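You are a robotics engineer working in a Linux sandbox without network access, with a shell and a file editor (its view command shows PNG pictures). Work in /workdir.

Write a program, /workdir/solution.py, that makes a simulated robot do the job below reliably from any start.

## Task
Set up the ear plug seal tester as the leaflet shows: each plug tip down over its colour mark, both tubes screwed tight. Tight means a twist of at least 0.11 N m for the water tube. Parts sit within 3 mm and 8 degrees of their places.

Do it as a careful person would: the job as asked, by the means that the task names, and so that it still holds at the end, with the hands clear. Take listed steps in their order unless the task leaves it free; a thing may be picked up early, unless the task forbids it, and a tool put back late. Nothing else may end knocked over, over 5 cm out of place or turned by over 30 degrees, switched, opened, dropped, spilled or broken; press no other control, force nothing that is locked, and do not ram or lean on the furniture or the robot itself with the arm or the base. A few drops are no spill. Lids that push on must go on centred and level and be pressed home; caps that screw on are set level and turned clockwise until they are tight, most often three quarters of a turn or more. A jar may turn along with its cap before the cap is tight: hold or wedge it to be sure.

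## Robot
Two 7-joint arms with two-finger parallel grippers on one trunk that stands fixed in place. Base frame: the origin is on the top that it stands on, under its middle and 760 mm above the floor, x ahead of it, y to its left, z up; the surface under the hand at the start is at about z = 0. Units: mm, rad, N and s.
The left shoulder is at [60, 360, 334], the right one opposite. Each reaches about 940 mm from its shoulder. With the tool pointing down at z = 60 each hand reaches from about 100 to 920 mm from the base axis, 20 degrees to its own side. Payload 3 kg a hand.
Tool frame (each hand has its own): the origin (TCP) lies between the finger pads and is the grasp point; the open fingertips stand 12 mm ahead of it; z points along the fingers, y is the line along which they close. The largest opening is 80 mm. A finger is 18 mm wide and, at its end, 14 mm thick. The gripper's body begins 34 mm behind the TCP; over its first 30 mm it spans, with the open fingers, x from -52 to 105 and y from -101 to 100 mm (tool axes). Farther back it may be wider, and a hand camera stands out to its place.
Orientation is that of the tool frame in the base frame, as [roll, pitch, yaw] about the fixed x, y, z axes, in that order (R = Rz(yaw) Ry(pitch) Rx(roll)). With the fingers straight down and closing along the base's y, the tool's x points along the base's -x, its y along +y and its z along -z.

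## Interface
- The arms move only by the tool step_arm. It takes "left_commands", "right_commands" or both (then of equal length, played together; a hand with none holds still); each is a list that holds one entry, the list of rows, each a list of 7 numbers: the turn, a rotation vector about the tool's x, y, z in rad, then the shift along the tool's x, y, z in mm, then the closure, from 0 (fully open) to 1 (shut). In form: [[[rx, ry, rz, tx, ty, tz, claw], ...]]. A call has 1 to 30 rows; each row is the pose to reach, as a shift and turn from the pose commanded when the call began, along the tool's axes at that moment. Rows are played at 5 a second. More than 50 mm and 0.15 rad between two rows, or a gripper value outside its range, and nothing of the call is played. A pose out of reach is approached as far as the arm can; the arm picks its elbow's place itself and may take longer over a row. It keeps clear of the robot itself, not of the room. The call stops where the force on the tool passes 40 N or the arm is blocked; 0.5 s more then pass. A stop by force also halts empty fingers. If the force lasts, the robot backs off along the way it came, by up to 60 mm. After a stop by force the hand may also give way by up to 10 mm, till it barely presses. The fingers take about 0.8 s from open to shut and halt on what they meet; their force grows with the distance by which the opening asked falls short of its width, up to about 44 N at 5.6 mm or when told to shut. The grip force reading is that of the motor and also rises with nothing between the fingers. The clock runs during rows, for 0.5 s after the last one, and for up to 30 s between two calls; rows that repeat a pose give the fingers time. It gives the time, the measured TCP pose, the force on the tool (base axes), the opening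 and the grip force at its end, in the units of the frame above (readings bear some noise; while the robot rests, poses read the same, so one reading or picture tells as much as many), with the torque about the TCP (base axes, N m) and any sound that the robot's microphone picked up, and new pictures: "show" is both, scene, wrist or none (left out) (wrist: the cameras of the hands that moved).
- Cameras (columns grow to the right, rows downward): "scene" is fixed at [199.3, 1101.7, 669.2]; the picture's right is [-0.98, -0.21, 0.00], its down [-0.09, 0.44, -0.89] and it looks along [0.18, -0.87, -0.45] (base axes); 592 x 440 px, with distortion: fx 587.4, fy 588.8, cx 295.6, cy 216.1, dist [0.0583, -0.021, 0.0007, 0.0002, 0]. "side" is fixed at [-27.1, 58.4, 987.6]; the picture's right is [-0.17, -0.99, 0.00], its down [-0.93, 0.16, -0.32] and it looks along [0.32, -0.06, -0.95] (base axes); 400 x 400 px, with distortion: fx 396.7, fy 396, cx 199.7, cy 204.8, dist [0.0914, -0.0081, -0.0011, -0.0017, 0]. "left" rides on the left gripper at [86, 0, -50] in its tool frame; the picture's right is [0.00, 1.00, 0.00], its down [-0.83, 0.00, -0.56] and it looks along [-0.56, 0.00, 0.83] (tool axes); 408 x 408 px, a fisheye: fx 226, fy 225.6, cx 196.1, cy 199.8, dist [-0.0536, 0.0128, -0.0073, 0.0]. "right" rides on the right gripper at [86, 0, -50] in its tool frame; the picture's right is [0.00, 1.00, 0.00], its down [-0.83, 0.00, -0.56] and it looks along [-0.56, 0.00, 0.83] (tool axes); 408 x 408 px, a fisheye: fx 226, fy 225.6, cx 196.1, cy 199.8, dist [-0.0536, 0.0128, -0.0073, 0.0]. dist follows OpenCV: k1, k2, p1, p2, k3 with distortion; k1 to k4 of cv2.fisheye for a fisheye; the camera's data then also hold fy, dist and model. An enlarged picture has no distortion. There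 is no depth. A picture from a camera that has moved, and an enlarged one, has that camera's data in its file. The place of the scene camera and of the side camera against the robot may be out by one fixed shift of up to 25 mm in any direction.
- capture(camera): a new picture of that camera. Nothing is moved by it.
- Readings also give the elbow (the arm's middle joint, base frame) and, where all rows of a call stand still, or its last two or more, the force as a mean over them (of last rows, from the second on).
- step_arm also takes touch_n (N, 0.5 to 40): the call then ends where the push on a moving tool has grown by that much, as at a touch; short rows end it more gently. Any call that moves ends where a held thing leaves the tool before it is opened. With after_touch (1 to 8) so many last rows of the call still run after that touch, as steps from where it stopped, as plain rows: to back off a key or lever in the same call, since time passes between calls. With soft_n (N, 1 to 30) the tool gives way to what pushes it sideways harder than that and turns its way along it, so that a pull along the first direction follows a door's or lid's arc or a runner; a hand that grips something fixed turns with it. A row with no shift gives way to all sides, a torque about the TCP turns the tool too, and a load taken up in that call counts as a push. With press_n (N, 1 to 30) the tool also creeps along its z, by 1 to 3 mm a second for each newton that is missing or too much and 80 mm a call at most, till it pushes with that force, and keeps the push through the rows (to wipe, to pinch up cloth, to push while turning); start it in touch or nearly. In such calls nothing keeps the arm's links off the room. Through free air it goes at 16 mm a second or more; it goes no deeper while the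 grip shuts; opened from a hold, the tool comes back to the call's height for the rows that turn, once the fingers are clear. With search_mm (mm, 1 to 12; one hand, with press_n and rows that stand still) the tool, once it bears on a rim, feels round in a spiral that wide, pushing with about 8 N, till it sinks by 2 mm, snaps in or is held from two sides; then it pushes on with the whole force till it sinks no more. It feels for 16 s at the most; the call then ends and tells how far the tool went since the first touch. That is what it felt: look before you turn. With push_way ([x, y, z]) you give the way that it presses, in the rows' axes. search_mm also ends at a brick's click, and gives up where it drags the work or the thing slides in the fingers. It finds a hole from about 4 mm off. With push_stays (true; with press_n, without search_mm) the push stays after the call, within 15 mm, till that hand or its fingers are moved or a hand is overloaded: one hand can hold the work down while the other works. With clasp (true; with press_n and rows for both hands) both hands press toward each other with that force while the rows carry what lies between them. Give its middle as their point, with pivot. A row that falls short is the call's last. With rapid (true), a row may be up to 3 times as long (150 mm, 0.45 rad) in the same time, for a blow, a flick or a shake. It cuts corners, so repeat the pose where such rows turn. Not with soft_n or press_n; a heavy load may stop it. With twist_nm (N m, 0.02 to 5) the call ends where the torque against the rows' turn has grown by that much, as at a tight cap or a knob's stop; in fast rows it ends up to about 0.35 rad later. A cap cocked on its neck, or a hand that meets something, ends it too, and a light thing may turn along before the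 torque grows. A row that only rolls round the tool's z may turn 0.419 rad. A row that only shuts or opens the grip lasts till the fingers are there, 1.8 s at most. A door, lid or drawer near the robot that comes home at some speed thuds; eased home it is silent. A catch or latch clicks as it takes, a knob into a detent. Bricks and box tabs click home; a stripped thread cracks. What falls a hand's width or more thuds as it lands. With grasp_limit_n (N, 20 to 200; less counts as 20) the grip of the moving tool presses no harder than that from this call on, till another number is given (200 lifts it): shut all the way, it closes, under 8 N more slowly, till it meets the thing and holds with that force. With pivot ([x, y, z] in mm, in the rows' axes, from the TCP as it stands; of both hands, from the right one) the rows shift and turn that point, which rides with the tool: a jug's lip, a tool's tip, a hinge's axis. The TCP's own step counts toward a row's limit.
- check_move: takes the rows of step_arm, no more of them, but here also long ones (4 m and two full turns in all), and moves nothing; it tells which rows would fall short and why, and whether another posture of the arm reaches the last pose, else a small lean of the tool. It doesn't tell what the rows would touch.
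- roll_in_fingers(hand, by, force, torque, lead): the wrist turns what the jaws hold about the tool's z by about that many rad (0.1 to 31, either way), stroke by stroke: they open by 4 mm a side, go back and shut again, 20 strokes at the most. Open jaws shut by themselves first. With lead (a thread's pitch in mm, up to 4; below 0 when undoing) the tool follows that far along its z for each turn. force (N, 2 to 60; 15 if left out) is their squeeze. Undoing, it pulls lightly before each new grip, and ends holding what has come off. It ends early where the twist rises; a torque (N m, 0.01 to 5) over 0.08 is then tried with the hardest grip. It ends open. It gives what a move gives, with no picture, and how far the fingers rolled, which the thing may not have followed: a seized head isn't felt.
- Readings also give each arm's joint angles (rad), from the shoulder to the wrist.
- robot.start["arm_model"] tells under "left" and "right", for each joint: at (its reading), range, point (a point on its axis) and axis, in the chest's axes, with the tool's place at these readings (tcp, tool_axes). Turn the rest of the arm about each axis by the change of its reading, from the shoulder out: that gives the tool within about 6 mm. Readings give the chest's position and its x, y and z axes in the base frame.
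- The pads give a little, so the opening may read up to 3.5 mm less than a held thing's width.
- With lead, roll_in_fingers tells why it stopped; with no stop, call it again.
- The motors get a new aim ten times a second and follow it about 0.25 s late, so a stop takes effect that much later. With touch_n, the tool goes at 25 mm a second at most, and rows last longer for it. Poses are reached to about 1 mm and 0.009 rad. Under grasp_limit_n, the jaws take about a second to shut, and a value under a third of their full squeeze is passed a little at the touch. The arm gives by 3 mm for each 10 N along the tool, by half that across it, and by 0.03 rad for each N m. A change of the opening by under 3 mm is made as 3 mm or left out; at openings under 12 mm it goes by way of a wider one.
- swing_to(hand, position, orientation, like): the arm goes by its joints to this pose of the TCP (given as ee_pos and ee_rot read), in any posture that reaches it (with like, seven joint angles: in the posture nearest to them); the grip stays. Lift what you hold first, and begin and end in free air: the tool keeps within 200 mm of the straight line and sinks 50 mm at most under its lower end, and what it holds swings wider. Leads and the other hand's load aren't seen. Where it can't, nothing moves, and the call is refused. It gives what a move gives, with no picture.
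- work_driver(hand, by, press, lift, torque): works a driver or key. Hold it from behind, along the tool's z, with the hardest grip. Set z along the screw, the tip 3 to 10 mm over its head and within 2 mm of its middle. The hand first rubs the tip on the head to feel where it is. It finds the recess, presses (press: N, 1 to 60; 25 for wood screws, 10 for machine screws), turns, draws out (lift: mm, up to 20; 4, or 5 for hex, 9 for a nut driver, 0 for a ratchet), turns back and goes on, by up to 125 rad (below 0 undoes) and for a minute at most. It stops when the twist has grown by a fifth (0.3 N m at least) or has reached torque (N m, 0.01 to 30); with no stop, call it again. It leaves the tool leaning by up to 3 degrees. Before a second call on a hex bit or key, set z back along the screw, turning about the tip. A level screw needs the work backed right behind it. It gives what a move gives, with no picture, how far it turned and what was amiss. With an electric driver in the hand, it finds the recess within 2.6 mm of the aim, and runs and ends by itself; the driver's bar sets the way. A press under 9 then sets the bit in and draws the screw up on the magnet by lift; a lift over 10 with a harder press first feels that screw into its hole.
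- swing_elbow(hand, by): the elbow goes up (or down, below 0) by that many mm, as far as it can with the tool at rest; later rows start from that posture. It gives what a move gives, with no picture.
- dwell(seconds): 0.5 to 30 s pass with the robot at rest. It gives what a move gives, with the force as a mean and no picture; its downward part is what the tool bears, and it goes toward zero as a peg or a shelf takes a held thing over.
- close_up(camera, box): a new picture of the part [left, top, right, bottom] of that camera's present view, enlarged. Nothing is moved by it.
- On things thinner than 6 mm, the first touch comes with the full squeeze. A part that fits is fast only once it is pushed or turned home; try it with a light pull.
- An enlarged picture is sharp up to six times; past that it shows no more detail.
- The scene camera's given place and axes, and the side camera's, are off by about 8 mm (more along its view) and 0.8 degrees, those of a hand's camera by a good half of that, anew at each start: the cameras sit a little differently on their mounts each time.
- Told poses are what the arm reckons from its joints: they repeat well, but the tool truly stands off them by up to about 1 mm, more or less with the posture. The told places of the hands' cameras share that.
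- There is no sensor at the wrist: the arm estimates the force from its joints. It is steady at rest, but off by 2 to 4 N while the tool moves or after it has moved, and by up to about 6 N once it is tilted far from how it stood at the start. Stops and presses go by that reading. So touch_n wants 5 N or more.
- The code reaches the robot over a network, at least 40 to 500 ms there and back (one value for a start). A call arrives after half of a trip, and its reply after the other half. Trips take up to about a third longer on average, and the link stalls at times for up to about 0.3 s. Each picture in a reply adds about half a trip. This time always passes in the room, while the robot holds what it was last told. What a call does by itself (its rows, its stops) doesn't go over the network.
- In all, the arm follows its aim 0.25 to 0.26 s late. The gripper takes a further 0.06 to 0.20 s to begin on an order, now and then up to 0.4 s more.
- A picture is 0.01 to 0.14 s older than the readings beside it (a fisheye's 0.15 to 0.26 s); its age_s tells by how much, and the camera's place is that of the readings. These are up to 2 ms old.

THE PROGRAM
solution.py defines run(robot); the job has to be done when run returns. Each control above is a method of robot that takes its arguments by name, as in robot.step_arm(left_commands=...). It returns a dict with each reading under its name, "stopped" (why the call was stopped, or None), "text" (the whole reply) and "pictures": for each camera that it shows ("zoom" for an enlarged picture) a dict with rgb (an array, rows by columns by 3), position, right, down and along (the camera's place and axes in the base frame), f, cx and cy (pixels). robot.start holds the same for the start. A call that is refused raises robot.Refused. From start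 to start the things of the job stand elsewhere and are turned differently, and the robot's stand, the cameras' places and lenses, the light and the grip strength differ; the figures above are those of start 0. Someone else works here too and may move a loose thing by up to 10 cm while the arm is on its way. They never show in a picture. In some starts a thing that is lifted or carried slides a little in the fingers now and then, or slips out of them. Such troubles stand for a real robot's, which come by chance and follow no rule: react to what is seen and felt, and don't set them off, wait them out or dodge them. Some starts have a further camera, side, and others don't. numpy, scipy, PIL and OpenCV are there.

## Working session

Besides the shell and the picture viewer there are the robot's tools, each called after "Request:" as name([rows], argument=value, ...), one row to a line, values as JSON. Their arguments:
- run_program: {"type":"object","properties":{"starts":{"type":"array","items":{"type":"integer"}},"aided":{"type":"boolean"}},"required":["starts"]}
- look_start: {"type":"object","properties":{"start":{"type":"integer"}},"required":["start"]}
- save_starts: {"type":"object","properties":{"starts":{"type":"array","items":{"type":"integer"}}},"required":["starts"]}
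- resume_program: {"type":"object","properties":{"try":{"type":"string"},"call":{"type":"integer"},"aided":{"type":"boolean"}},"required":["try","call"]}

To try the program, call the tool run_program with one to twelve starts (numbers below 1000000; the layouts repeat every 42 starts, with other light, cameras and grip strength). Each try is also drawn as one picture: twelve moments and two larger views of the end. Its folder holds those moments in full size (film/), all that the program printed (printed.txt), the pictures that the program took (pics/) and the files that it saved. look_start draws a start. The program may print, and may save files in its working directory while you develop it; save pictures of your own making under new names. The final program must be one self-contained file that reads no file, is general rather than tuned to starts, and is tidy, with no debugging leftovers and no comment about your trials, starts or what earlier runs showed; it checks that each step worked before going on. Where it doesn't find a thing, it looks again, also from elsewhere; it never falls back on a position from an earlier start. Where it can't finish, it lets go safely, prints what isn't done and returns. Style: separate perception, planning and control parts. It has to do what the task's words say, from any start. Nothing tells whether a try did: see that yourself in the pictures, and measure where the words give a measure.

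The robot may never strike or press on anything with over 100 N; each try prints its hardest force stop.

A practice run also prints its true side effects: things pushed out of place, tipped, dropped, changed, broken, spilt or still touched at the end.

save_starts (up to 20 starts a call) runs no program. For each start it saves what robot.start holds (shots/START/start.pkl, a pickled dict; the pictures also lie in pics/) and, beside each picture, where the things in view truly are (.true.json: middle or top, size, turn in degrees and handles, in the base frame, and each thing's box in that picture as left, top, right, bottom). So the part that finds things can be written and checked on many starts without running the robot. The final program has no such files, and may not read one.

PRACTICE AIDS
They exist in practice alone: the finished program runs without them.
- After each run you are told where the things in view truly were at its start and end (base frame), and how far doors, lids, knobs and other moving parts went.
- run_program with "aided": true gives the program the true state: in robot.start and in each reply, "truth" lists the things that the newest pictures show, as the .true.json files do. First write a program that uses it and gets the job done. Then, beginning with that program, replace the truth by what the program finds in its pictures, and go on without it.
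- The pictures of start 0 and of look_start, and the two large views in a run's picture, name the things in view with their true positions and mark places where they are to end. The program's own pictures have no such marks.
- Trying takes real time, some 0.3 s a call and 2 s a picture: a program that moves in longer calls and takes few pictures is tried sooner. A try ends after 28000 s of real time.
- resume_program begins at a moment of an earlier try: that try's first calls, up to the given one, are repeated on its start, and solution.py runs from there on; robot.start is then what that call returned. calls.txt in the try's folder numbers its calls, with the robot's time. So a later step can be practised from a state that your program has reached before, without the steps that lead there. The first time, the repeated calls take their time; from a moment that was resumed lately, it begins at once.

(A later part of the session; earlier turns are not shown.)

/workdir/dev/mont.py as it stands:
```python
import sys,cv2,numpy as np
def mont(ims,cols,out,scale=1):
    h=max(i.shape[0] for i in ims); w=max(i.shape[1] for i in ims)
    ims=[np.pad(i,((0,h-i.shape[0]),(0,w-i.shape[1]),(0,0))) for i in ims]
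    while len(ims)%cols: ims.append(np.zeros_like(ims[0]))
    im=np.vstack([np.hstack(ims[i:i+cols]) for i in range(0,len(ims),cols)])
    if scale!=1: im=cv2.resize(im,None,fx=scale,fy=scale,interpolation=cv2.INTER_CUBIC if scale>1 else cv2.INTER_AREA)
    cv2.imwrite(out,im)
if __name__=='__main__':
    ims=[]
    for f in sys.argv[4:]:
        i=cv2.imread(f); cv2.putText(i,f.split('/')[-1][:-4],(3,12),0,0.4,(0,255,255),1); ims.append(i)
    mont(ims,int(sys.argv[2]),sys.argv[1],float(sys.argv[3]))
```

Request:
run_program(starts=[266005,562512,198791,537339,26024,56731,80270,690759,878808,62673,501182,604074])

```text
start 266005: the program ran to its end; ended at 937 s after 622 calls; force stops 0; side effects: none; picture: runs/042_start266005/film.png
truly, at the start (base frame, mm): tester deck middle [381.0, 230.0, 27.0], turned -90.0 degrees; drip cup middle [258.0, 191.0, 29.0], turned -96.0 degrees; model ear canal middle [416.0, -26.0, 24.0], turned 52.0 degrees; test ear plug middle [440.0, -237.0, 24.0], turned -112.0 degrees; drip cup middle [293.0, 367.0, 24.0], turned -38.0 degrees; model ear canal middle [443.0, -323.0, 24.0], turned 90.0 degrees; test ear plug middle [250.0, -303.0, 24.0], turned -134.0 degrees; water tube middle [373.0, -224.0, 46.0], turned 73.0 degrees; water tube middle [334.0, -325.0, 46.0], turned 142.0 degrees; tester leaflet middle [560.0, 135.0, 133.0], turned -90.0 degrees; laptop power plug middle [463.0, -468.0, 78.0], turned -154.0 degrees; camera cable middle [414.0, -531.0, 132.0]; right mouse button middle [448.0, -404.0, 25.0], slid to -0.0 (shut 0.0, open 1.0); usb plug middle [540.0, -426.0, 47.0], turned -154.0 degrees; mouse wheel middle [455.0, -416.0, 24.0], turned to -0.0 degrees (shut 0.0, open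 360.0); camera swivel arm middle [306.0, -585.0, 383.0], turned to -0.0 degrees (shut -90.0, open 90.0)
truly, at the end (base frame, mm): tester deck middle [297.0, 0.0, 77.0], turned -91.0 degrees; drip cup middle [298.0, 35.0, 38.0], turned -34.0 degrees; model ear canal middle [298.0, 34.0, 82.0], turned 124.0 degrees; test ear plug middle [298.0, 35.0, 95.0], turned -43.0 degrees; drip cup middle [297.0, -33.0, 38.0], turned -45.0 degrees; model ear canal middle [297.0, -34.0, 82.0], turned 104.0 degrees; test ear plug middle [297.0, -34.0, 95.0], turned -76.0 degrees; water tube middle [297.0, -34.0, 114.0], turned 102.0 degrees; water tube middle [297.0, 34.0, 114.0], turned 127.0 degrees; camera swivel arm middle [306.0, -585.0, 383.0], turned to -0.0 degrees (shut -90.0, open 90.0); camera head middle [303.0, -595.0, 386.0], turned to -0.0 degrees (shut -45.0, open 45.0); pocket camera middle [300.0, -601.0, 334.0], turned -112.0 degrees; mobile phone middle [253.0, -654.0, 324.0], turned -112.0 degrees; table tripod middle [301.0, -577.0, 182.0], turned -90.0 degrees
truly, parts that move: right mouse button slides from 0 (shut) to 1 (open) mm: -0 at the start, -0 to -0 on the way, -0 at the end; mouse wheel turns from 0 (shut) to 360 (open) degrees: -0 at the start, -0 to -0 on the way, -0 at the end; camera swivel arm turns from -90 (shut) to 90 (open) degrees: -0 at the start, -0 to -0 on the way, -0 at the end; ear plug case lid turns from 0 (shut) to 170 (open) degrees: 26 at the start, 26 to 26 on the way, 26 at the end; left mouse button slides from 0 (shut) to 1 (open) mm: -0 at the start, -0 to -0 on the way, -0 at the end; slash key slides from 0 (shut) to 1 (open) mm: -0 at the start, -0 to -0 on the way, -0 at the end; right key slides from 0 (shut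) to 1 (open) mm: -0 at the start, -0 to -0 on the way, -0 at the end; laptop power button slides from 0 (shut) to 1 (open) mm: -0 at the start, -0 to -0 on the way, -0 at the end
Setback: the drip cup is no longer where it was.
Setback: the drip cup slipped out of the fingers.
The water tube bore twists of 0.19 and 0.46 N m.
The water tube bore twists of 0.65 and 0.56 N m.
The tester is set up.

start 562512: the program ran to its end; ended at 860 s after 518 calls; force stops 0; side effects: none; picture: runs/042_start562512/film.png
truly, at the start (base frame, mm): tester deck middle [381.0, 230.0, 27.0], turned -90.0 degrees; drip cup middle [263.0, 299.0, 29.0], turned 165.0 degrees; model ear canal middle [472.0, -129.0, 11.0], turned -88.0 degrees; test ear plug middle [209.0, -241.0, 24.0], turned -26.0 degrees; drip cup middle [318.0, 267.0, 29.0], turned -5.0 degrees; model ear canal middle [347.0, -300.0, 24.0], turned 135.0 degrees; test ear plug middle [257.0, -123.0, 24.0], turned 98.0 degrees; water tube middle [397.0, -133.0, 46.0], turned -127.0 degrees; water tube middle [227.0, -314.0, 46.0], turned 113.0 degrees; tester leaflet middle [560.0, 135.0, 133.0], turned -90.0 degrees; laptop power plug middle [463.0, -468.0, 78.0], turned -154.0 degrees; usb plug middle [540.0, -426.0, 47.0], turned -154.0 degrees; camera cable middle [414.0, -531.0, 132.0]; slash key middle [502.0, -505.0, 78.0], slid to -0.0 (shut 0.0, open 1.0); right mouse button middle [448.0, -404.0, 25.0], slid to -0.0 (shut 0.0, open 1.0); right key middle [552.0, -481.0, 58.0], slid to -0.0 (shut 0.0, open 1.0)
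truly, at the end (base frame, mm): tester deck middle [297.0, 0.0, 77.0], turned -90.0 degrees; drip cup middle [298.0, -34.0, 38.0], turned 0.0 degrees; model ear canal middle [297.0, -34.0, 82.0], turned 142.0 degrees; test ear plug middle [298.0, 34.0, 95.0], turned -33.0 degrees; drip cup middle [298.0, 34.0, 38.0], turned -80.0 degrees; model ear canal middle [298.0, 34.0, 82.0], turned 105.0 degrees; test ear plug middle [297.0, -34.0, 95.0], turned 13.0 degrees; water tube middle [297.0, 34.0, 114.0], turned -128.0 degrees; water tube middle [297.0, -34.0, 114.0], turned 53.0 degrees; camera swivel arm middle [306.0, -585.0, 383.0], turned to -0.0 degrees (shut -90.0, open 90.0); camera head middle [303.0, -595.0, 386.0], turned to -0.0 degrees (shut -45.0, open 45.0); pocket camera middle [300.0, -601.0, 334.0], turned -112.0 degrees; mobile phone middle [253.0, -654.0, 324.0], turned -112.0 degrees; table tripod middle [301.0, -577.0, 182.0], turned -90.0 degrees
truly, parts that move: slash key slides from 0 (shut) to 1 (open) mm: -0 at the start, -0 to -0 on the way, -0 at the end; right mouse button slides from 0 (shut) to 1 (open) mm: -0 at the start, -0 to -0 on the way, -0 at the end; right key slides from 0 (shut) to 1 (open) mm: -0 at the start, -0 to -0 on the way, -0 at the end; camera swivel arm turns from -90 (shut) to 90 (open) degrees: -0 at the start, -0 to -0 on the way, -0 at the end; camera head turns from -45 (shut) to 45 (open) degrees: -0 at the start, -0 to -0 on the way, -0 at the end; mouse wheel turns from 0 (shut) to 360 (open) degrees: -0 at the start, -0 to -0 on the way, -0 at the end; left mouse button slides from 0 (shut) to 1 (open) mm: -0 at the start, -0 to -0 on the way, -0 at the end; ear plug case lid turns from 0 (shut) to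 170 (open) degrees: 26 at the start, 26 to 26 on the way, 26 at the end
The water tube bore twists of 0.33 and 0.23 N m.
Setback: the water tube is no longer where it was.
The water tube bore twists of 0.18 and 0.49 N m.
The tester is set up.

start 198791: the program ran to its end; ended at 999 s after 606 calls; force stops 0; side effects: none; picture: runs/042_start198791/film.png
truly, at the start (base frame, mm): tester deck middle [367.0, 292.0, 27.0], turned -109.0 degrees; drip cup middle [190.0, 113.0, 25.0], turned 54.0 degrees; model ear canal middle [414.0, 74.0, 24.0], turned 134.0 degrees; test ear plug middle [190.0, -77.0, 6.0], turned 58.0 degrees; drip cup middle [264.0, 260.0, 29.0], turned 30.0 degrees; model ear canal middle [217.0, -26.0, 24.0], turned 110.0 degrees; test ear plug middle [260.0, -276.0, 24.0], turned -149.0 degrees; water tube middle [317.0, -178.0, 46.0], turned -75.0 degrees; water tube middle [368.0, -278.0, 46.0], turned -16.0 degrees; tester leaflet middle [560.0, 135.0, 133.0], turned -90.0 degrees; ear plug case lid middle [653.0, -137.0, 28.0], turned to 26.0 degrees (shut 0.0, open 170.0); three-flange ear plug middle [709.0, -181.0, 6.0], turned 68.0 degrees; ear plug case middle [656.0, -136.0, 8.0], turned -73.0 degrees; ballpoint pen middle [690.0, -381.0, 5.0], turned 3.0 degrees; usb plug middle [540.0, -426.0, 47.0], turned -154.0 degrees; three-flange ear plug middle [687.0, -71.0, 6.0], turned -67.0 degrees
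truly, at the end (base frame, mm): tester deck middle [297.0, 0.0, 77.0], turned -90.0 degrees; drip cup middle [297.0, -34.0, 38.0], turned 81.0 degrees; model ear canal middle [297.0, 35.0, 82.0], turned -167.0 degrees; test ear plug middle [297.0, 35.0, 95.0], turned -31.0 degrees; drip cup middle [297.0, 35.0, 38.0], turned -106.0 degrees; model ear canal middle [297.0, -33.0, 82.0], turned 140.0 degrees; test ear plug middle [297.0, -33.0, 95.0], turned -90.0 degrees; water tube middle [297.0, 34.0, 114.0], turned -76.0 degrees; water tube middle [297.0, -34.0, 114.0], turned 13.0 degrees; camera swivel arm middle [306.0, -585.0, 383.0], turned to -0.0 degrees (shut -90.0, open 90.0); camera head middle [303.0, -595.0, 386.0], turned to -0.0 degrees (shut -45.0, open 45.0); pocket camera middle [300.0, -601.0, 334.0], turned -112.0 degrees; mobile phone middle [253.0, -654.0, 324.0], turned -112.0 degrees; table tripod middle [301.0, -577.0, 182.0], turned -90.0 degrees
truly, parts that move: ear plug case lid turns from 0 (shut) to 170 (open) degrees: 26 at the start, 26 to 26 on the way, 26 at the end; camera swivel arm turns from -90 (shut) to 90 (open) degrees: -0 at the start, -0 to -0 on the way, -0 at the end; right mouse button slides from 0 (shut) to 1 (open) mm: -0 at the start, -0 to -0 on the way, -0 at the end; mouse wheel turns from 0 (shut) to 360 (open) degrees: -0 at the start, -0 to -0 on the way, -0 at the end; left mouse button slides from 0 (shut) to 1 (open) mm: -0 at the start, -0 to -0 on the way, -0 at the end; laptop power button slides from 0 (shut) to 1 (open) mm: -0 at the start, -0 to -0 on the way, -0 at the end; slash key slides from 0 (shut) to 1 (open) mm: -0 at the start, -0 to -0 on the way, -0 at the end; delete key slides from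 0 (shut) to 1 (open) mm: -0 at the start, -0 to -0 on the way, -0 at the end
Setback: the drip cup is no longer where it was.
The water tube bore twists of 0.47 and 0.35 N m.
The water tube bore twists of 0.34 and 0.37 N m.
The tester is set up.

start 537339: the program ran to its end; ended at 1483 s after 1004 calls; force stops 0; side effects: none; picture: runs/042_start537339/film.png
truly, at the start (base frame, mm): tester deck middle [389.0, 329.0, 22.0], turned -99.0 degrees; drip cup middle [304.0, 315.0, 29.0], turned -68.0 degrees; model ear canal middle [381.0, 101.0, 24.0], turned 38.0 degrees; test ear plug middle [270.0, -365.0, 6.0], turned -172.0 degrees; drip cup middle [163.0, 194.0, 18.0], turned -85.0 degrees; model ear canal middle [247.0, -126.0, 24.0], turned -32.0 degrees; test ear plug middle [350.0, -299.0, 24.0], turned 127.0 degrees; water tube middle [408.0, -4.0, 46.0], turned -153.0 degrees; water tube middle [137.0, -212.0, 18.0], turned -101.0 degrees; tester leaflet middle [561.0, 134.0, 133.0], turned -91.0 degrees; ear plug case lid middle [653.0, -137.0, 28.0], turned to 26.0 degrees (shut 0.0, open 170.0); usb plug middle [540.0, -426.0, 47.0], turned -154.0 degrees; ear plug case middle [656.0, -136.0, 8.0], turned -73.0 degrees; right key middle [552.0, -481.0, 58.0], slid to -0.0 (shut 0.0, open 1.0); laptop power plug middle [463.0, -468.0, 78.0], turned -154.0 degrees; ballpoint pen middle [690.0, -381.0, 5.0], turned 3.0 degrees
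truly, at the end (base frame, mm): tester deck middle [297.0, 0.0, 77.0], turned -91.0 degrees; drip cup middle [298.0, 34.0, 38.0], turned 157.0 degrees; model ear canal middle [297.0, -34.0, 82.0], turned 35.0 degrees; test ear plug middle [299.0, 34.0, 95.0], turned 145.0 degrees; drip cup middle [297.0, -35.0, 38.0], turned -30.0 degrees; model ear canal middle [298.0, 34.0, 82.0], turned 12.0 degrees; test ear plug middle [297.0, -34.0, 95.0], turned 137.0 degrees; water tube middle [298.0, 34.0, 114.0], turned 176.0 degrees; water tube middle [297.0, -34.0, 114.0], turned -77.0 degrees; camera swivel arm middle [306.0, -585.0, 383.0], turned to -0.0 degrees (shut -90.0, open 90.0); camera head middle [303.0, -595.0, 386.0], turned to -0.0 degrees (shut -45.0, open 45.0); pocket camera middle [300.0, -601.0, 334.0], turned -112.0 degrees; mobile phone middle [253.0, -654.0, 324.0], turned -112.0 degrees; table tripod middle [301.0, -577.0, 182.0], turned -90.0 degrees
truly, parts that move: ear plug case lid turns from 0 (shut) to 170 (open) degrees: 26 at the start, 26 to 26 on the way, 26 at the end; right key slides from 0 (shut) to 1 (open) mm: -0 at the start, -0 to -0 on the way, -0 at the end; enter key slides from 0 (shut) to 1 (open) mm: -0 at the start, -0 to -0 on the way, -0 at the end; camera swivel arm turns from -90 (shut) to 90 (open) degrees: -0 at the start, -0 to -0 on the way, -0 at the end; camera head turns from -45 (shut) to 45 (open) degrees: -0 at the start, -0 to -0 on the way, -0 at the end; right mouse button slides from 0 (shut) to 1 (open) mm: -0 at the start, -0 to -0 on the way, -0 at the end; mouse wheel turns from 0 (shut) to 360 (open) degrees: -0 at the start, -0 to -0 on the way, -0 at the end; left mouse button slides from 0 (shut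) to 1 (open) mm: -0 at the start, -0 to -0 on the way, -0 at the end
Setback: the drip cup is no longer where it was.
Setback: the fingers missed the drip cup.
The water tube bore twists of 0.71 and 0.50 N m.
The water tube bore twists of 0.40 and 0.19 N m.
The tester is set up.

start 26024: the program ran to its end; ended at 1308 s after 666 calls; force stops 0; side effects: none; picture: runs/042_start26024/film.png
truly, at the start (base frame, mm): tester deck middle [331.0, 280.0, 27.0], turned -90.0 degrees; drip cup middle [262.0, 385.0, 29.0], turned 130.0 degrees; model ear canal middle [353.0, -67.0, 24.0], turned 102.0 degrees; test ear plug middle [410.0, -232.0, 6.0], turned 79.0 degrees; drip cup middle [156.0, 208.0, 29.0], turned 112.0 degrees; model ear canal middle [292.0, -223.0, 24.0], turned -61.0 degrees; test ear plug middle [170.0, 131.0, 24.0], turned 133.0 degrees; water tube middle [443.0, -113.0, 37.0], turned -82.0 degrees; water tube middle [277.0, -379.0, 18.0], turned 13.0 degrees; tester leaflet middle [510.0, 185.0, 133.0], turned -90.0 degrees; ear plug case lid middle [603.0, -87.0, 28.0], turned to 26.0 degrees (shut 0.0, open 170.0); three-flange ear plug middle [659.0, -131.0, 6.0], turned 68.0 degrees; ear plug case middle [606.0, -86.0, 8.0], turned -73.0 degrees; ballpoint pen middle [640.0, -331.0, 5.0], turned 3.0 degrees; sheet of notes middle [680.0, -348.0, 0.0], its own corners [[507.0, -315.0, 0.0], [691.0, -524.0, 0.0], [853.0, -381.0, 0.0], [668.0, -172.0, 1.0]], 100% lying open; three-flange ear plug middle [637.0, -21.0, 6.0], turned -67.0 degrees
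truly, at the end (base frame, mm): tester deck middle [247.0, 50.0, 77.0], turned -90.0 degrees; drip cup middle [247.0, 16.0, 38.0], turned 116.0 degrees; model ear canal middle [248.0, 84.0, 82.0], turned 147.0 degrees; test ear plug middle [248.0, 84.0, 95.0], turned -123.0 degrees; drip cup middle [248.0, 85.0, 38.0], turned -172.0 degrees; model ear canal middle [247.0, 17.0, 82.0], turned -32.0 degrees; test ear plug middle [247.0, 17.0, 95.0], turned 25.0 degrees; water tube middle [247.0, 84.0, 114.0], turned -98.0 degrees; water tube middle [247.0, 16.0, 114.0], turned -150.0 degrees; camera swivel arm middle [256.0, -535.0, 383.0], turned to -0.0 degrees (shut -90.0, open 90.0); camera head middle [253.0, -545.0, 386.0], turned to -0.0 degrees (shut -45.0, open 45.0); pocket camera middle [250.0, -551.0, 334.0], turned -112.0 degrees; camera record button middle [267.0, -550.0, 316.0], slid to -0.0 (shut 0.0, open 1.0); camera power button middle [262.0, -563.0, 316.0], slid to -0.0 (shut 0.0, open 1.0); small camera plug middle [277.0, -562.0, 299.0], turned -112.0 degrees; mobile phone middle [203.0, -604.0, 324.0], turned -112.0 degrees
truly, parts that move: ear plug case lid turns from 0 (shut) to 170 (open) degrees: 26 at the start, 26 to 26 on the way, 26 at the end; camera swivel arm turns from -90 (shut) to 90 (open) degrees: -0 at the start, -0 to -0 on the way, -0 at the end; camera head turns from -45 (shut) to 45 (open) degrees: -0 at the start, -0 to -0 on the way, -0 at the end; camera record button slides from 0 (shut) to 1 (open) mm: -0 at the start, -0 to -0 on the way, -0 at the end; camera power button slides from 0 (shut) to 1 (open) mm: -0 at the start, -0 to -0 on the way, -0 at the end; right mouse button slides from 0 (shut) to 1 (open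) mm: -0 at the start, -0 to -0 on the way, -0 at the end; mouse wheel turns from 0 (shut) to 360 (open) degrees: -0 at the start, -0 to -0 on the way, -0 at the end; left mouse button slides from 0 (shut) to 1 (open) mm: -0 at the start, -0 to -0 on the way, -0 at the end
The water tube bore twists of 0.21 and 0.22 N m.
Setback: the arm found no clear way.
The water tube bore twists of 0.26 and 0.23 N m.
The tester is set up.

start 56731: the program ran to its end; ended at 832 s after 506 calls; force stops 0; side effects: none; picture: runs/042_start56731/film.png
truly, at the start (base frame, mm): tester deck middle [381.0, 230.0, 27.0], turned -90.0 degrees; drip cup middle [304.0, 270.0, 29.0], turned 33.0 degrees; model ear canal middle [368.0, 89.0, 24.0], turned -15.0 degrees; test ear plug middle [222.0, -177.0, 24.0], turned -79.0 degrees; drip cup middle [210.0, 118.0, 29.0], turned -165.0 degrees; model ear canal middle [183.0, -7.0, 11.0], turned -96.0 degrees; test ear plug middle [219.0, -240.0, 24.0], turned -72.0 degrees; water tube middle [405.0, 11.0, 46.0], turned 171.0 degrees; water tube middle [425.0, -237.0, 46.0], turned 38.0 degrees; ear plug case lid middle [653.0, -137.0, 28.0], turned to 26.0 degrees (shut 0.0, open 170.0); tester leaflet middle [560.0, 135.0, 133.0], turned -90.0 degrees; ear plug case middle [656.0, -136.0, 8.0], turned -73.0 degrees; three-flange ear plug middle [709.0, -181.0, 6.0], turned 68.0 degrees; three-flange ear plug middle [687.0, -71.0, 6.0], turned -67.0 degrees; usb plug middle [540.0, -426.0, 47.0], turned -154.0 degrees; computer mouse middle [474.0, -401.0, 17.0], turned -141.0 degrees
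truly, at the end (base frame, mm): tester deck middle [297.0, 0.0, 77.0], turned -90.0 degrees; drip cup middle [298.0, -33.0, 38.0], turned 123.0 degrees; model ear canal middle [297.0, 34.0, 82.0], turned -120.0 degrees; test ear plug middle [297.0, 34.0, 95.0], turned -154.0 degrees; drip cup middle [297.0, 34.0, 38.0], turned 44.0 degrees; model ear canal middle [297.0, -34.0, 82.0], turned -144.0 degrees; test ear plug middle [296.0, -34.0, 95.0], turned -117.0 degrees; water tube middle [297.0, -34.0, 114.0], turned -160.0 degrees; water tube middle [297.0, 34.0, 114.0], turned 83.0 degrees; camera swivel arm middle [306.0, -585.0, 383.0], turned to -0.0 degrees (shut -90.0, open 90.0); camera head middle [303.0, -595.0, 386.0], turned to -0.0 degrees (shut -45.0, open 45.0); pocket camera middle [300.0, -601.0, 334.0], turned -112.0 degrees; mobile phone middle [253.0, -654.0, 324.0], turned -112.0 degrees; table tripod middle [301.0, -577.0, 182.0], turned -90.0 degrees
truly, parts that move: ear plug case lid turns from 0 (shut) to 170 (open) degrees: 26 at the start, 26 to 26 on the way, 26 at the end; right mouse button slides from 0 (shut) to 1 (open) mm: -0 at the start, -0 to -0 on the way, -0 at the end; mouse wheel turns from 0 (shut) to 360 (open) degrees: -0 at the start, -0 to -0 on the way, -0 at the end; left mouse button slides from 0 (shut) to 1 (open) mm: -0 at the start, -0 to -0 on the way, -0 at the end; camera swivel arm turns from -90 (shut) to 90 (open) degrees: -0 at the start, -0 to -0 on the way, -0 at the end; camera head turns from -45 (shut) to 45 (open) degrees: -0 at the start, -0 to -0 on the way, -0 at the end
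The water tube bore twists of 0.46 and 0.45 N m.
The water tube bore twists of 0.57 and 0.47 N m.
The tester is set up.

start 80270: the program ran to its end; ended at 839 s after 506 calls; force stops 0; side effects: none; picture: runs/042_start80270/film.png
truly, at the start (base frame, mm): tester deck middle [361.0, 247.0, 26.0], turned -95.0 degrees; drip cup middle [223.0, 362.0, 25.0], turned 11.0 degrees; model ear canal middle [473.0, -116.0, 11.0], turned -90.0 degrees; test ear plug middle [209.0, -297.0, 24.0], turned 144.0 degrees; drip cup middle [188.0, 26.0, 24.0], turned 11.0 degrees; model ear canal middle [209.0, -184.0, 24.0], turned 110.0 degrees; test ear plug middle [191.0, -128.0, 15.0], turned 117.0 degrees; water tube middle [396.0, 19.0, 46.0], turned -45.0 degrees; water tube middle [262.0, -332.0, 46.0], turned -117.0 degrees; tester leaflet middle [560.0, 135.0, 133.0], turned -90.0 degrees; usb plug middle [540.0, -426.0, 47.0], turned -154.0 degrees; right key middle [552.0, -481.0, 58.0], slid to -0.0 (shut 0.0, open 1.0); esc key middle [540.0, -499.0, 64.0], slid to -0.0 (shut 0.0, open 1.0); enter key middle [521.0, -502.0, 71.0], slid to -0.0 (shut 0.0, open 1.0); laptop power plug middle [463.0, -468.0, 78.0], turned -154.0 degrees; down key middle [560.0, -498.0, 58.0], slid to -0.0 (shut 0.0, open 1.0)
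truly, at the end (base frame, mm): tester deck middle [297.0, 0.0, 77.0], turned -91.0 degrees; drip cup middle [297.0, -34.0, 38.0], turned 117.0 degrees; model ear canal middle [297.0, -34.0, 82.0], turned -22.0 degrees; test ear plug middle [297.0, 33.0, 95.0], turned 127.0 degrees; drip cup middle [297.0, 34.0, 38.0], turned 85.0 degrees; model ear canal middle [297.0, 33.0, 82.0], turned 80.0 degrees; test ear plug middle [297.0, -34.0, 95.0], turned 88.0 degrees; water tube middle [297.0, -34.0, 114.0], turned -136.0 degrees; water tube middle [298.0, 34.0, 114.0], turned -118.0 degrees; camera swivel arm middle [306.0, -585.0, 383.0], turned to -0.0 degrees (shut -90.0, open 90.0); camera head middle [303.0, -596.0, 386.0], turned to -0.0 degrees (shut -45.0, open 45.0); pocket camera middle [300.0, -601.0, 334.0], turned -112.0 degrees; mobile phone middle [253.0, -655.0, 324.0], turned -112.0 degrees; table tripod middle [301.0, -578.0, 182.0], turned -90.0 degrees
truly, parts that move: right key slides from 0 (shut) to 1 (open) mm: -0 at the start, -0 to -0 on the way, -0 at the end; esc key slides from 0 (shut) to 1 (open) mm: -0 at the start, -0 to -0 on the way, -0 at the end; enter key slides from 0 (shut) to 1 (open) mm: -0 at the start, -0 to -0 on the way, -0 at the end; down key slides from 0 (shut) to 1 (open) mm: -0 at the start, -0 to -0 on the way, -0 at the end; slash key slides from 0 (shut) to 1 (open) mm: -0 at the start, -0 to -0 on the way, -0 at the end; camera swivel arm turns from -90 (shut) to 90 (open) degrees: -0 at the start, -0 to -0 on the way, -0 at the end; camera head turns from -45 (shut) to 45 (open) degrees: -0 at the start, -0 to -0 on the way, -0 at the end; right mouse button slides from 0 (shut) to 1 (open) mm: -0 at the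 start, -0 to -0 on the way, -0 at the end
The water tube bore twists of 0.48 and 0.45 N m.
The water tube bore twists of 0.43 and 0.36 N m.
The tester is set up.

start 690759: the program ran to its end; ended at 1031 s after 623 calls; force stops 0; side effects: none; picture: runs/042_start690759/film.png
truly, at the start (base frame, mm): tester deck middle [339.0, 235.0, 24.0], turned 69.0 degrees; drip cup middle [216.0, 335.0, 29.0], turned 173.0 degrees; model ear canal middle [408.0, -142.0, 24.0], turned 128.0 degrees; test ear plug middle [455.0, -308.0, 15.0], turned 117.0 degrees; drip cup middle [332.0, 370.0, 24.0], turned 30.0 degrees; model ear canal middle [433.0, -241.0, 24.0], turned -109.0 degrees; test ear plug middle [312.0, -287.0, 24.0], turned -159.0 degrees; water tube middle [500.0, -197.0, 37.0], turned -67.0 degrees; water tube middle [362.0, -228.0, 46.0], turned -146.0 degrees; tester leaflet middle [560.0, 124.0, 133.0], turned -90.0 degrees; ear plug case lid middle [653.0, -137.0, 28.0], turned to 26.0 degrees (shut 0.0, open 170.0); ear plug case middle [656.0, -136.0, 8.0], turned -73.0 degrees; three-flange ear plug middle [709.0, -181.0, 6.0], turned 68.0 degrees; usb plug middle [540.0, -426.0, 47.0], turned -154.0 degrees; three-flange ear plug middle [687.0, -71.0, 6.0], turned -67.0 degrees; pen button middle [629.0, -385.0, 5.0], slid to -0.0 (shut 0.0, open 5.0)
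truly, at the end (base frame, mm): tester deck middle [297.0, 1.0, 77.0], turned 89.0 degrees; drip cup middle [297.0, 35.0, 38.0], turned 134.0 degrees; model ear canal middle [298.0, 35.0, 82.0], turned 158.0 degrees; test ear plug middle [298.0, 35.0, 95.0], turned 159.0 degrees; drip cup middle [297.0, -34.0, 38.0], turned -124.0 degrees; model ear canal middle [297.0, -33.0, 82.0], turned -34.0 degrees; test ear plug middle [297.0, -33.0, 95.0], turned 123.0 degrees; water tube middle [296.0, -33.0, 114.0], turned -98.0 degrees; water tube middle [297.0, 35.0, 114.0], turned -147.0 degrees; camera swivel arm middle [306.0, -585.0, 383.0], turned to -0.0 degrees (shut -90.0, open 90.0); camera head middle [303.0, -595.0, 386.0], turned to -0.0 degrees (shut -45.0, open 45.0); pocket camera middle [300.0, -601.0, 334.0], turned -112.0 degrees; camera record button middle [317.0, -600.0, 316.0], slid to -0.0 (shut 0.0, open 1.0); camera power button middle [312.0, -613.0, 316.0], slid to -0.0 (shut 0.0, open 1.0); small camera plug middle [327.0, -612.0, 299.0], turned -112.0 degrees; mobile phone middle [253.0, -654.0, 324.0], turned -112.0 degrees
truly, parts that move: ear plug case lid turns from 0 (shut) to 170 (open) degrees: 26 at the start, 26 to 26 on the way, 26 at the end; pen button slides from 0 (shut) to 5 (open) mm: -0 at the start, -0 to -0 on the way, -0 at the end; camera swivel arm turns from -90 (shut) to 90 (open) degrees: -0 at the start, -0 to -0 on the way, -0 at the end; camera head turns from -45 (shut) to 45 (open) degrees: -0 at the start, -0 to -0 on the way, -0 at the end; camera record button slides from 0 (shut) to 1 (open) mm: -0 at the start, -0 to -0 on the way, -0 at the end; camera power button slides from 0 (shut) to 1 (open) mm: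 -0 at the start, -0 to -0 on the way, -0 at the end; right mouse button slides from 0 (shut) to 1 (open) mm: -0 at the start, -0 to -0 on the way, -0 at the end; mouse wheel turns from 0 (shut) to 360 (open) degrees: -0 at the start, -0 to -0 on the way, -0 at the end
Setback: the drip cup slipped out of the fingers.
The water tube bore twists of 0.63 and 0.42 N m.
The water tube bore twists of 0.20 and 0.18 N m.
The tester is set up.

start 878808: the program ran to its end; ended at 907 s after 527 calls; force stops 0; side effects: none; picture: runs/042_start878808/film.png
truly, at the start (base frame, mm): tester deck middle [411.0, 256.0, 25.0], turned -85.0 degrees; drip cup middle [222.0, 238.0, 29.0], turned 132.0 degrees; model ear canal middle [387.0, -3.0, 24.0], turned -91.0 degrees; test ear plug middle [212.0, -250.0, 24.0], turned -77.0 degrees; drip cup middle [190.0, 161.0, 25.0], turned -34.0 degrees; model ear canal middle [209.0, -32.0, 24.0], turned -153.0 degrees; test ear plug middle [193.0, -190.0, 15.0], turned 38.0 degrees; water tube middle [517.0, -143.0, 18.0], turned 82.0 degrees; water tube middle [369.0, -332.0, 46.0], turned -9.0 degrees; tester leaflet middle [560.0, 135.0, 133.0], turned -90.0 degrees; laptop power plug middle [463.0, -468.0, 78.0], turned -154.0 degrees; usb plug middle [540.0, -426.0, 47.0], turned -154.0 degrees; camera cable middle [414.0, -531.0, 132.0]; slash key middle [502.0, -505.0, 78.0], slid to -0.0 (shut 0.0, open 1.0); enter key middle [521.0, -502.0, 71.0], slid to -0.0 (shut 0.0, open 1.0); right key middle [552.0, -481.0, 58.0], slid to -0.0 (shut 0.0, open 1.0)
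truly, at the end (base frame, mm): tester deck middle [297.0, 0.0, 77.0], turned -90.0 degrees; drip cup middle [297.0, 35.0, 38.0], turned -106.0 degrees; model ear canal middle [297.0, -34.0, 82.0], turned -120.0 degrees; test ear plug middle [298.0, 34.0, 95.0], turned -47.0 degrees; drip cup middle [298.0, -34.0, 38.0], turned 179.0 degrees; model ear canal middle [298.0, 34.0, 82.0], turned -109.0 degrees; test ear plug middle [297.0, -34.0, 95.0], turned 3.0 degrees; water tube middle [297.0, -34.0, 114.0], turned -90.0 degrees; water tube middle [298.0, 34.0, 114.0], turned -9.0 degrees; camera swivel arm middle [306.0, -585.0, 383.0], turned to -0.0 degrees (shut -90.0, open 90.0); camera head middle [303.0, -595.0, 386.0], turned to -0.0 degrees (shut -45.0, open 45.0); pocket camera middle [300.0, -601.0, 334.0], turned -112.0 degrees; mobile phone middle [253.0, -654.0, 324.0], turned -112.0 degrees; table tripod middle [301.0, -577.0, 182.0], turned -90.0 degrees
truly, parts that move: slash key slides from 0 (shut) to 1 (open) mm: -0 at the start, -0 to -0 on the way, -0 at the end; enter key slides from 0 (shut) to 1 (open) mm: -0 at the start, -0 to -0 on the way, -0 at the end; right key slides from 0 (shut) to 1 (open) mm: -0 at the start, -0 to -0 on the way, -0 at the end; camera swivel arm turns from -90 (shut) to 90 (open) degrees: -0 at the start, -0 to -0 on the way, -0 at the end; camera head turns from -45 (shut) to 45 (open) degrees: -0 at the start, -0 to -0 on the way, -0 at the end; right mouse button slides from 0 (shut) to 1 (open) mm: -0 at the start, -0 to -0 on the way, -0 at the end; mouse wheel turns from 0 (shut) to 360 (open) degrees: -0 at the start, -0 to -0 on the way, -0 at the end; left mouse button slides from 0 (shut) to 1 (open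) mm: -0 at the start, -0 to -0 on the way, -0 at the end
The water tube bore twists of 0.19 and 0.36 N m.
Setback: the water tube slipped out of the fingers.
The water tube bore twists of 0.29 and 0.27 N m.
The tester is set up.

start 62673: the program ran to its end; ended at 794 s after 490 calls; force stops 0; side effects: none; picture: runs/042_start62673/film.png
truly, at the start (base frame, mm): tester deck middle [323.0, 363.0, 17.0], turned 6.0 degrees; drip cup middle [292.0, 243.0, 29.0], turned -46.0 degrees; model ear canal middle [423.0, 122.0, 24.0], turned -91.0 degrees; test ear plug middle [195.0, -76.0, 15.0], turned 135.0 degrees; drip cup middle [192.0, 149.0, 25.0], turned 32.0 degrees; model ear canal middle [333.0, -279.0, 24.0], turned -119.0 degrees; test ear plug middle [217.0, -233.0, 15.0], turned -136.0 degrees; water tube middle [440.0, -186.0, 46.0], turned 25.0 degrees; water tube middle [516.0, -275.0, 18.0], turned -107.0 degrees; tester leaflet middle [560.0, 135.0, 133.0], turned -90.0 degrees; ear plug case lid middle [653.0, -137.0, 28.0], turned to 26.0 degrees (shut 0.0, open 170.0); ear plug case middle [656.0, -136.0, 8.0], turned -73.0 degrees; three-flange ear plug middle [687.0, -71.0, 6.0], turned -67.0 degrees; three-flange ear plug middle [709.0, -181.0, 6.0], turned 68.0 degrees; usb plug middle [540.0, -426.0, 47.0], turned -154.0 degrees; right mouse button middle [448.0, -404.0, 25.0], slid to -0.0 (shut 0.0, open 1.0)
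truly, at the end (base frame, mm): tester deck middle [297.0, 0.0, 77.0], turned 90.0 degrees; drip cup middle [297.0, 35.0, 38.0], turned 178.0 degrees; model ear canal middle [297.0, 35.0, 82.0], turned -150.0 degrees; test ear plug middle [297.0, 35.0, 95.0], turned 162.0 degrees; drip cup middle [298.0, -34.0, 38.0], turned 15.0 degrees; model ear canal middle [297.0, -34.0, 82.0], turned -91.0 degrees; test ear plug middle [297.0, -34.0, 95.0], turned 166.0 degrees; water tube middle [297.0, 34.0, 114.0], turned 25.0 degrees; water tube middle [297.0, -34.0, 114.0], turned 149.0 degrees; camera swivel arm middle [306.0, -585.0, 383.0], turned to -0.0 degrees (shut -90.0, open 90.0); camera head middle [303.0, -595.0, 386.0], turned to -0.0 degrees (shut -45.0, open 45.0); pocket camera middle [300.0, -601.0, 334.0], turned -112.0 degrees; mobile phone middle [253.0, -654.0, 324.0], turned -112.0 degrees; table tripod middle [301.0, -577.0, 182.0], turned -90.0 degrees
truly, parts that move: ear plug case lid turns from 0 (shut) to 170 (open) degrees: 26 at the start, 26 to 26 on the way, 26 at the end; right mouse button slides from 0 (shut) to 1 (open) mm: -0 at the start, -0 to -0 on the way, -0 at the end; mouse wheel turns from 0 (shut) to 360 (open) degrees: -0 at the start, -0 to -0 on the way, -0 at the end; left mouse button slides from 0 (shut) to 1 (open) mm: -0 at the start, -0 to -0 on the way, -0 at the end; camera swivel arm turns from -90 (shut) to 90 (open) degrees: -0 at the start, -0 to -0 on the way, -0 at the end; camera head turns from -45 (shut) to 45 (open) degrees: -0 at the start, -0 to -0 on the way, -0 at the end
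The water tube bore twists of 0.18 and 0.39 N m.
The water tube bore twists of 0.54 and 0.43 N m.
The tester is set up.

start 501182: the program ran to its end; ended at 776 s after 458 calls; force stops 0; side effects: none; picture: runs/042_start501182/film.png
truly, at the start (base frame, mm): tester deck middle [381.0, 230.0, 27.0], turned -90.0 degrees; drip cup middle [187.0, 106.0, 24.0], turned -17.0 degrees; model ear canal middle [422.0, -66.0, 24.0], turned -81.0 degrees; test ear plug middle [240.0, -127.0, 24.0], turned 34.0 degrees; drip cup middle [237.0, 198.0, 29.0], turned -177.0 degrees; model ear canal middle [230.0, -205.0, 24.0], turned 158.0 degrees; test ear plug middle [326.0, -349.0, 24.0], turned 164.0 degrees; water tube middle [385.0, 58.0, 46.0], turned -19.0 degrees; water tube middle [377.0, -262.0, 46.0], turned -76.0 degrees; usb plug middle [540.0, -426.0, 47.0], turned -154.0 degrees; right key middle [552.0, -481.0, 58.0], slid to -0.0 (shut 0.0, open 1.0); laptop power plug middle [463.0, -468.0, 78.0], turned -154.0 degrees; esc key middle [540.0, -499.0, 64.0], slid to -0.0 (shut 0.0, open 1.0); enter key middle [521.0, -502.0, 71.0], slid to -0.0 (shut 0.0, open 1.0); down key middle [560.0, -498.0, 58.0], slid to -0.0 (shut 0.0, open 1.0); slash key middle [502.0, -505.0, 78.0], slid to -0.0 (shut 0.0, open 1.0)
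truly, at the end (base frame, mm): tester deck middle [297.0, 0.0, 77.0], turned -91.0 degrees; drip cup middle [297.0, -34.0, 38.0], turned 119.0 degrees; model ear canal middle [297.0, 34.0, 82.0], turned -22.0 degrees; test ear plug middle [297.0, 33.0, 95.0], turned 115.0 degrees; drip cup middle [297.0, 34.0, 38.0], turned -12.0 degrees; model ear canal middle [296.0, -34.0, 82.0], turned -157.0 degrees; test ear plug middle [296.0, -35.0, 95.0], turned 179.0 degrees; water tube middle [297.0, -34.0, 114.0], turned 12.0 degrees; water tube middle [297.0, 34.0, 114.0], turned -122.0 degrees; camera swivel arm middle [306.0, -585.0, 383.0], turned to -0.0 degrees (shut -90.0, open 90.0); camera head middle [303.0, -596.0, 386.0], turned to -0.0 degrees (shut -45.0, open 45.0); pocket camera middle [300.0, -601.0, 334.0], turned -112.0 degrees; small camera plug middle [327.0, -612.0, 299.0], turned -112.0 degrees; mobile phone middle [253.0, -655.0, 324.0], turned -112.0 degrees; table tripod middle [301.0, -578.0, 182.0], turned -90.0 degrees
truly, parts that move: right key slides from 0 (shut) to 1 (open) mm: -0 at the start, -0 to -0 on the way, -0 at the end; esc key slides from 0 (shut) to 1 (open) mm: -0 at the start, -0 to -0 on the way, -0 at the end; enter key slides from 0 (shut) to 1 (open) mm: -0 at the start, -0 to -0 on the way, -0 at the end; down key slides from 0 (shut) to 1 (open) mm: -0 at the start, -0 to -0 on the way, -0 at the end; slash key slides from 0 (shut) to 1 (open) mm: -0 at the start, -0 to -0 on the way, -0 at the end; camera swivel arm turns from -90 (shut) to 90 (open) degrees: -0 at the start, -0 to -0 on the way, -0 at the end; camera head turns from -45 (shut) to 45 (open) degrees: -0 at the start, -0 to -0 on the way, -0 at the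 end; right mouse button slides from 0 (shut) to 1 (open) mm: -0 at the start, -0 to -0 on the way, -0 at the end
The water tube bore twists of 0.26 and 0.37 N m.
The water tube bore twists of 0.41 and 0.34 N m.
The tester is set up.

start 604074: the program ran to its end; ended at 1009 s after 593 calls; force stops 0; side effects: none; picture: runs/042_start604074/film.png
truly, at the start (base frame, mm): tester deck middle [378.0, 266.0, 26.0], turned -90.0 degrees; drip cup middle [235.0, 293.0, 29.0], turned -45.0 degrees; model ear canal middle [413.0, -123.0, 24.0], turned -40.0 degrees; test ear plug middle [310.0, -324.0, 24.0], turned -127.0 degrees; drip cup middle [211.0, 18.0, 29.0], turned -153.0 degrees; model ear canal middle [225.0, -163.0, 24.0], turned 112.0 degrees; test ear plug middle [286.0, -134.0, 24.0], turned -142.0 degrees; water tube middle [379.0, -48.0, 46.0], turned 129.0 degrees; water tube middle [515.0, -186.0, 19.0], turned -82.0 degrees; tester leaflet middle [560.0, 135.0, 133.0], turned -90.0 degrees; laptop power plug middle [463.0, -468.0, 78.0], turned -154.0 degrees; camera cable middle [414.0, -531.0, 132.0]; right mouse button middle [448.0, -404.0, 25.0], slid to -0.0 (shut 0.0, open 1.0); usb plug middle [540.0, -426.0, 47.0], turned -154.0 degrees; left mouse button middle [466.0, -426.0, 25.0], slid to -0.0 (shut 0.0, open 1.0); slash key middle [502.0, -505.0, 78.0], slid to -0.0 (shut 0.0, open 1.0)
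truly, at the end (base frame, mm): tester deck middle [297.0, 0.0, 77.0], turned -90.0 degrees; drip cup middle [297.0, -34.0, 38.0], turned -105.0 degrees; model ear canal middle [297.0, 34.0, 82.0], turned 65.0 degrees; test ear plug middle [297.0, 34.0, 95.0], turned -163.0 degrees; drip cup middle [297.0, 34.0, 38.0], turned 176.0 degrees; model ear canal middle [296.0, -34.0, 82.0], turned 37.0 degrees; test ear plug middle [296.0, -33.0, 95.0], turned -110.0 degrees; water tube middle [297.0, 34.0, 114.0], turned -91.0 degrees; water tube middle [297.0, -34.0, 114.0], turned 139.0 degrees; camera swivel arm middle [306.0, -585.0, 383.0], turned to -0.0 degrees (shut -90.0, open 90.0); camera head middle [303.0, -595.0, 386.0], turned to -0.0 degrees (shut -45.0, open 45.0); pocket camera middle [300.0, -601.0, 334.0], turned -112.0 degrees; mobile phone middle [253.0, -654.0, 324.0], turned -112.0 degrees; table tripod middle [301.0, -577.0, 182.0], turned -90.0 degrees
truly, parts that move: right mouse button slides from 0 (shut) to 1 (open) mm: -0 at the start, -0 to -0 on the way, -0 at the end; left mouse button slides from 0 (shut) to 1 (open) mm: -0 at the start, -0 to -0 on the way, -0 at the end; slash key slides from 0 (shut) to 1 (open) mm: -0 at the start, -0 to -0 on the way, -0 at the end; laptop power button slides from 0 (shut) to 1 (open) mm: -0 at the start, -0 to -0 on the way, -0 at the end; camera swivel arm turns from -90 (shut) to 90 (open) degrees: -0 at the start, -0 to -0 on the way, -0 at the end; camera head turns from -45 (shut) to 45 (open) degrees: -0 at the start, -0 to -0 on the way, -0 at the end; ear plug case lid turns from 0 (shut) to 170 (open) degrees: 26 at the start, 26 to 26 on the way, 26 at the end; mouse wheel turns from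 0 (shut) to 360 (open) degrees: -0 at the start, -0 to -0 on the way, -0 at the end
Setback: the arm fell short.
Setback: the water tube slipped out of the fingers.
The water tube bore twists of 0.18 and 0.24 N m.
The water tube bore twists of 0.18 and 0.48 N m.
The tester is set up.
```

```bash
cd /workdir/dev; cat chk2.py; cat chk.py; timeout 550 python3 chk2.py '042_*'; python3 chk.py '042_*'; ls -la ../tmp/a.png ../tmp/b.png ../tmp/c.png
```

```text
import sys,glob,json,cv2,numpy as np
from mont import mont
runs=sorted(glob.glob(f'../runs/{sys.argv[1]}')); A=[]
for r in runs:
    P=sorted(glob.glob(r+'/pics/*_zoom.json'),key=lambda f:int(f.split('/')[-1].split('_')[0])); R=[]
    for f in P:
        j=json.load(open(f)); h,w=cv2.imread(f[:-4]+'png').shape[:2]
        d=np.array(j['along'])+(w/2-j['cx'])/j['f']*np.array(j['right'])+(h/2-j['cy'])/j['f']*np.array(j['down']); R.append((np.array(j['position']),d/np.linalg.norm(d),j['f'],w))
    miss=lambda k,p:np.linalg.norm(np.cross(p-R[k][0],R[k][1]))
    span=lambda k,p:np.linalg.norm(p-R[k][0])*R[k][3]/R[k][2]
    o=min([np.array([x,y,0]) for x in (247,297) for y in (0,50)],key=lambda o:miss(-1,o+[0,-34,114])+miss(-2,o+[0,0,77]))
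    for y in (34,-34):
        p=o+[0,y,38]
        ks=[k for k in range(len(R)) if miss(k,p)<15 and span(k,p)<130 and R[k][0][2]<160]
        k=ks[-1]
        i=cv2.imread(P[k][:-4]+'png'); cv2.putText(i,f"{r.split('start')[1]} y{y} #{P[k].split('/')[-1][:3]}",(3,18),0,0.6,(0,255,255),1,cv2.LINE_AA); A.append(i)
mont(A[:12],4,'../tmp/a.png',1); mont(A[12:],4,'../tmp/c.png',1)
import sys,glob,json,cv2,numpy as np
from mont import mont
runs=sorted(glob.glob(f'../runs/{sys.argv[1]}')); A,B=[],[]
for r in runs:
    P=sorted(glob.glob(r+'/pics/*_zoom.json'),key=lambda f:int(f.split('/')[-1].split('_')[0])); R=[]
    for f in P:
        j=json.load(open(f)); h,w=cv2.imread(f[:-4]+'png').shape[:2]
        d=np.array(j['along'])+(w/2-j['cx'])/j['f']*np.array(j['right'])+(h/2-j['cy'])/j['f']*np.array(j['down']); R.append((np.array(j['position']),d/np.linalg.norm(d),j['f']))
    miss=lambda k,p:np.linalg.norm(np.cross(p-R[k][0],R[k][1]))
    o=min([np.array([x,y,0]) for x in (247,297) for y in (0,50)],key=lambda o:miss(-1,o+[0,-34,114])+miss(-2,o+[0,0,77]))
    ks=[k for k in range(len(R)) if miss(k,o+[0,-34,38])<10 and R[k][0][2]<185]
    def im(k):
        i=cv2.imread(P[k][:-4]+'png'); cv2.putText(i,r.split('start')[1],(3,18),0,0.6,(0,255,255),1,cv2.LINE_AA); return i
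    A+=[im(ks[-1]-1)]; B+=[im(-2)]
mont(A,4,'../tmp/a.png',1); mont(B,4,'../tmp/b.png',1)
-rw-r--r-- 1 agent agent 2670127 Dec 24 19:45 ../tmp/a.png
-rw-r--r-- 1 agent agent 2746779 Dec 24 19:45 ../tmp/b.png
-rw-r--r-- 1 agent agent 2492081 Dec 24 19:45 ../tmp/c.png
```

```bash
cd /workdir/dev; timeout 550 python3 chk2.py '042_*'; cp ../tmp/a.png ../tmp/cups042_1.png; cp ../tmp/c.png ../tmp/cups042_2.png; cp ../tmp/b.png ../tmp/end042.png
```

```text
(no output)
```

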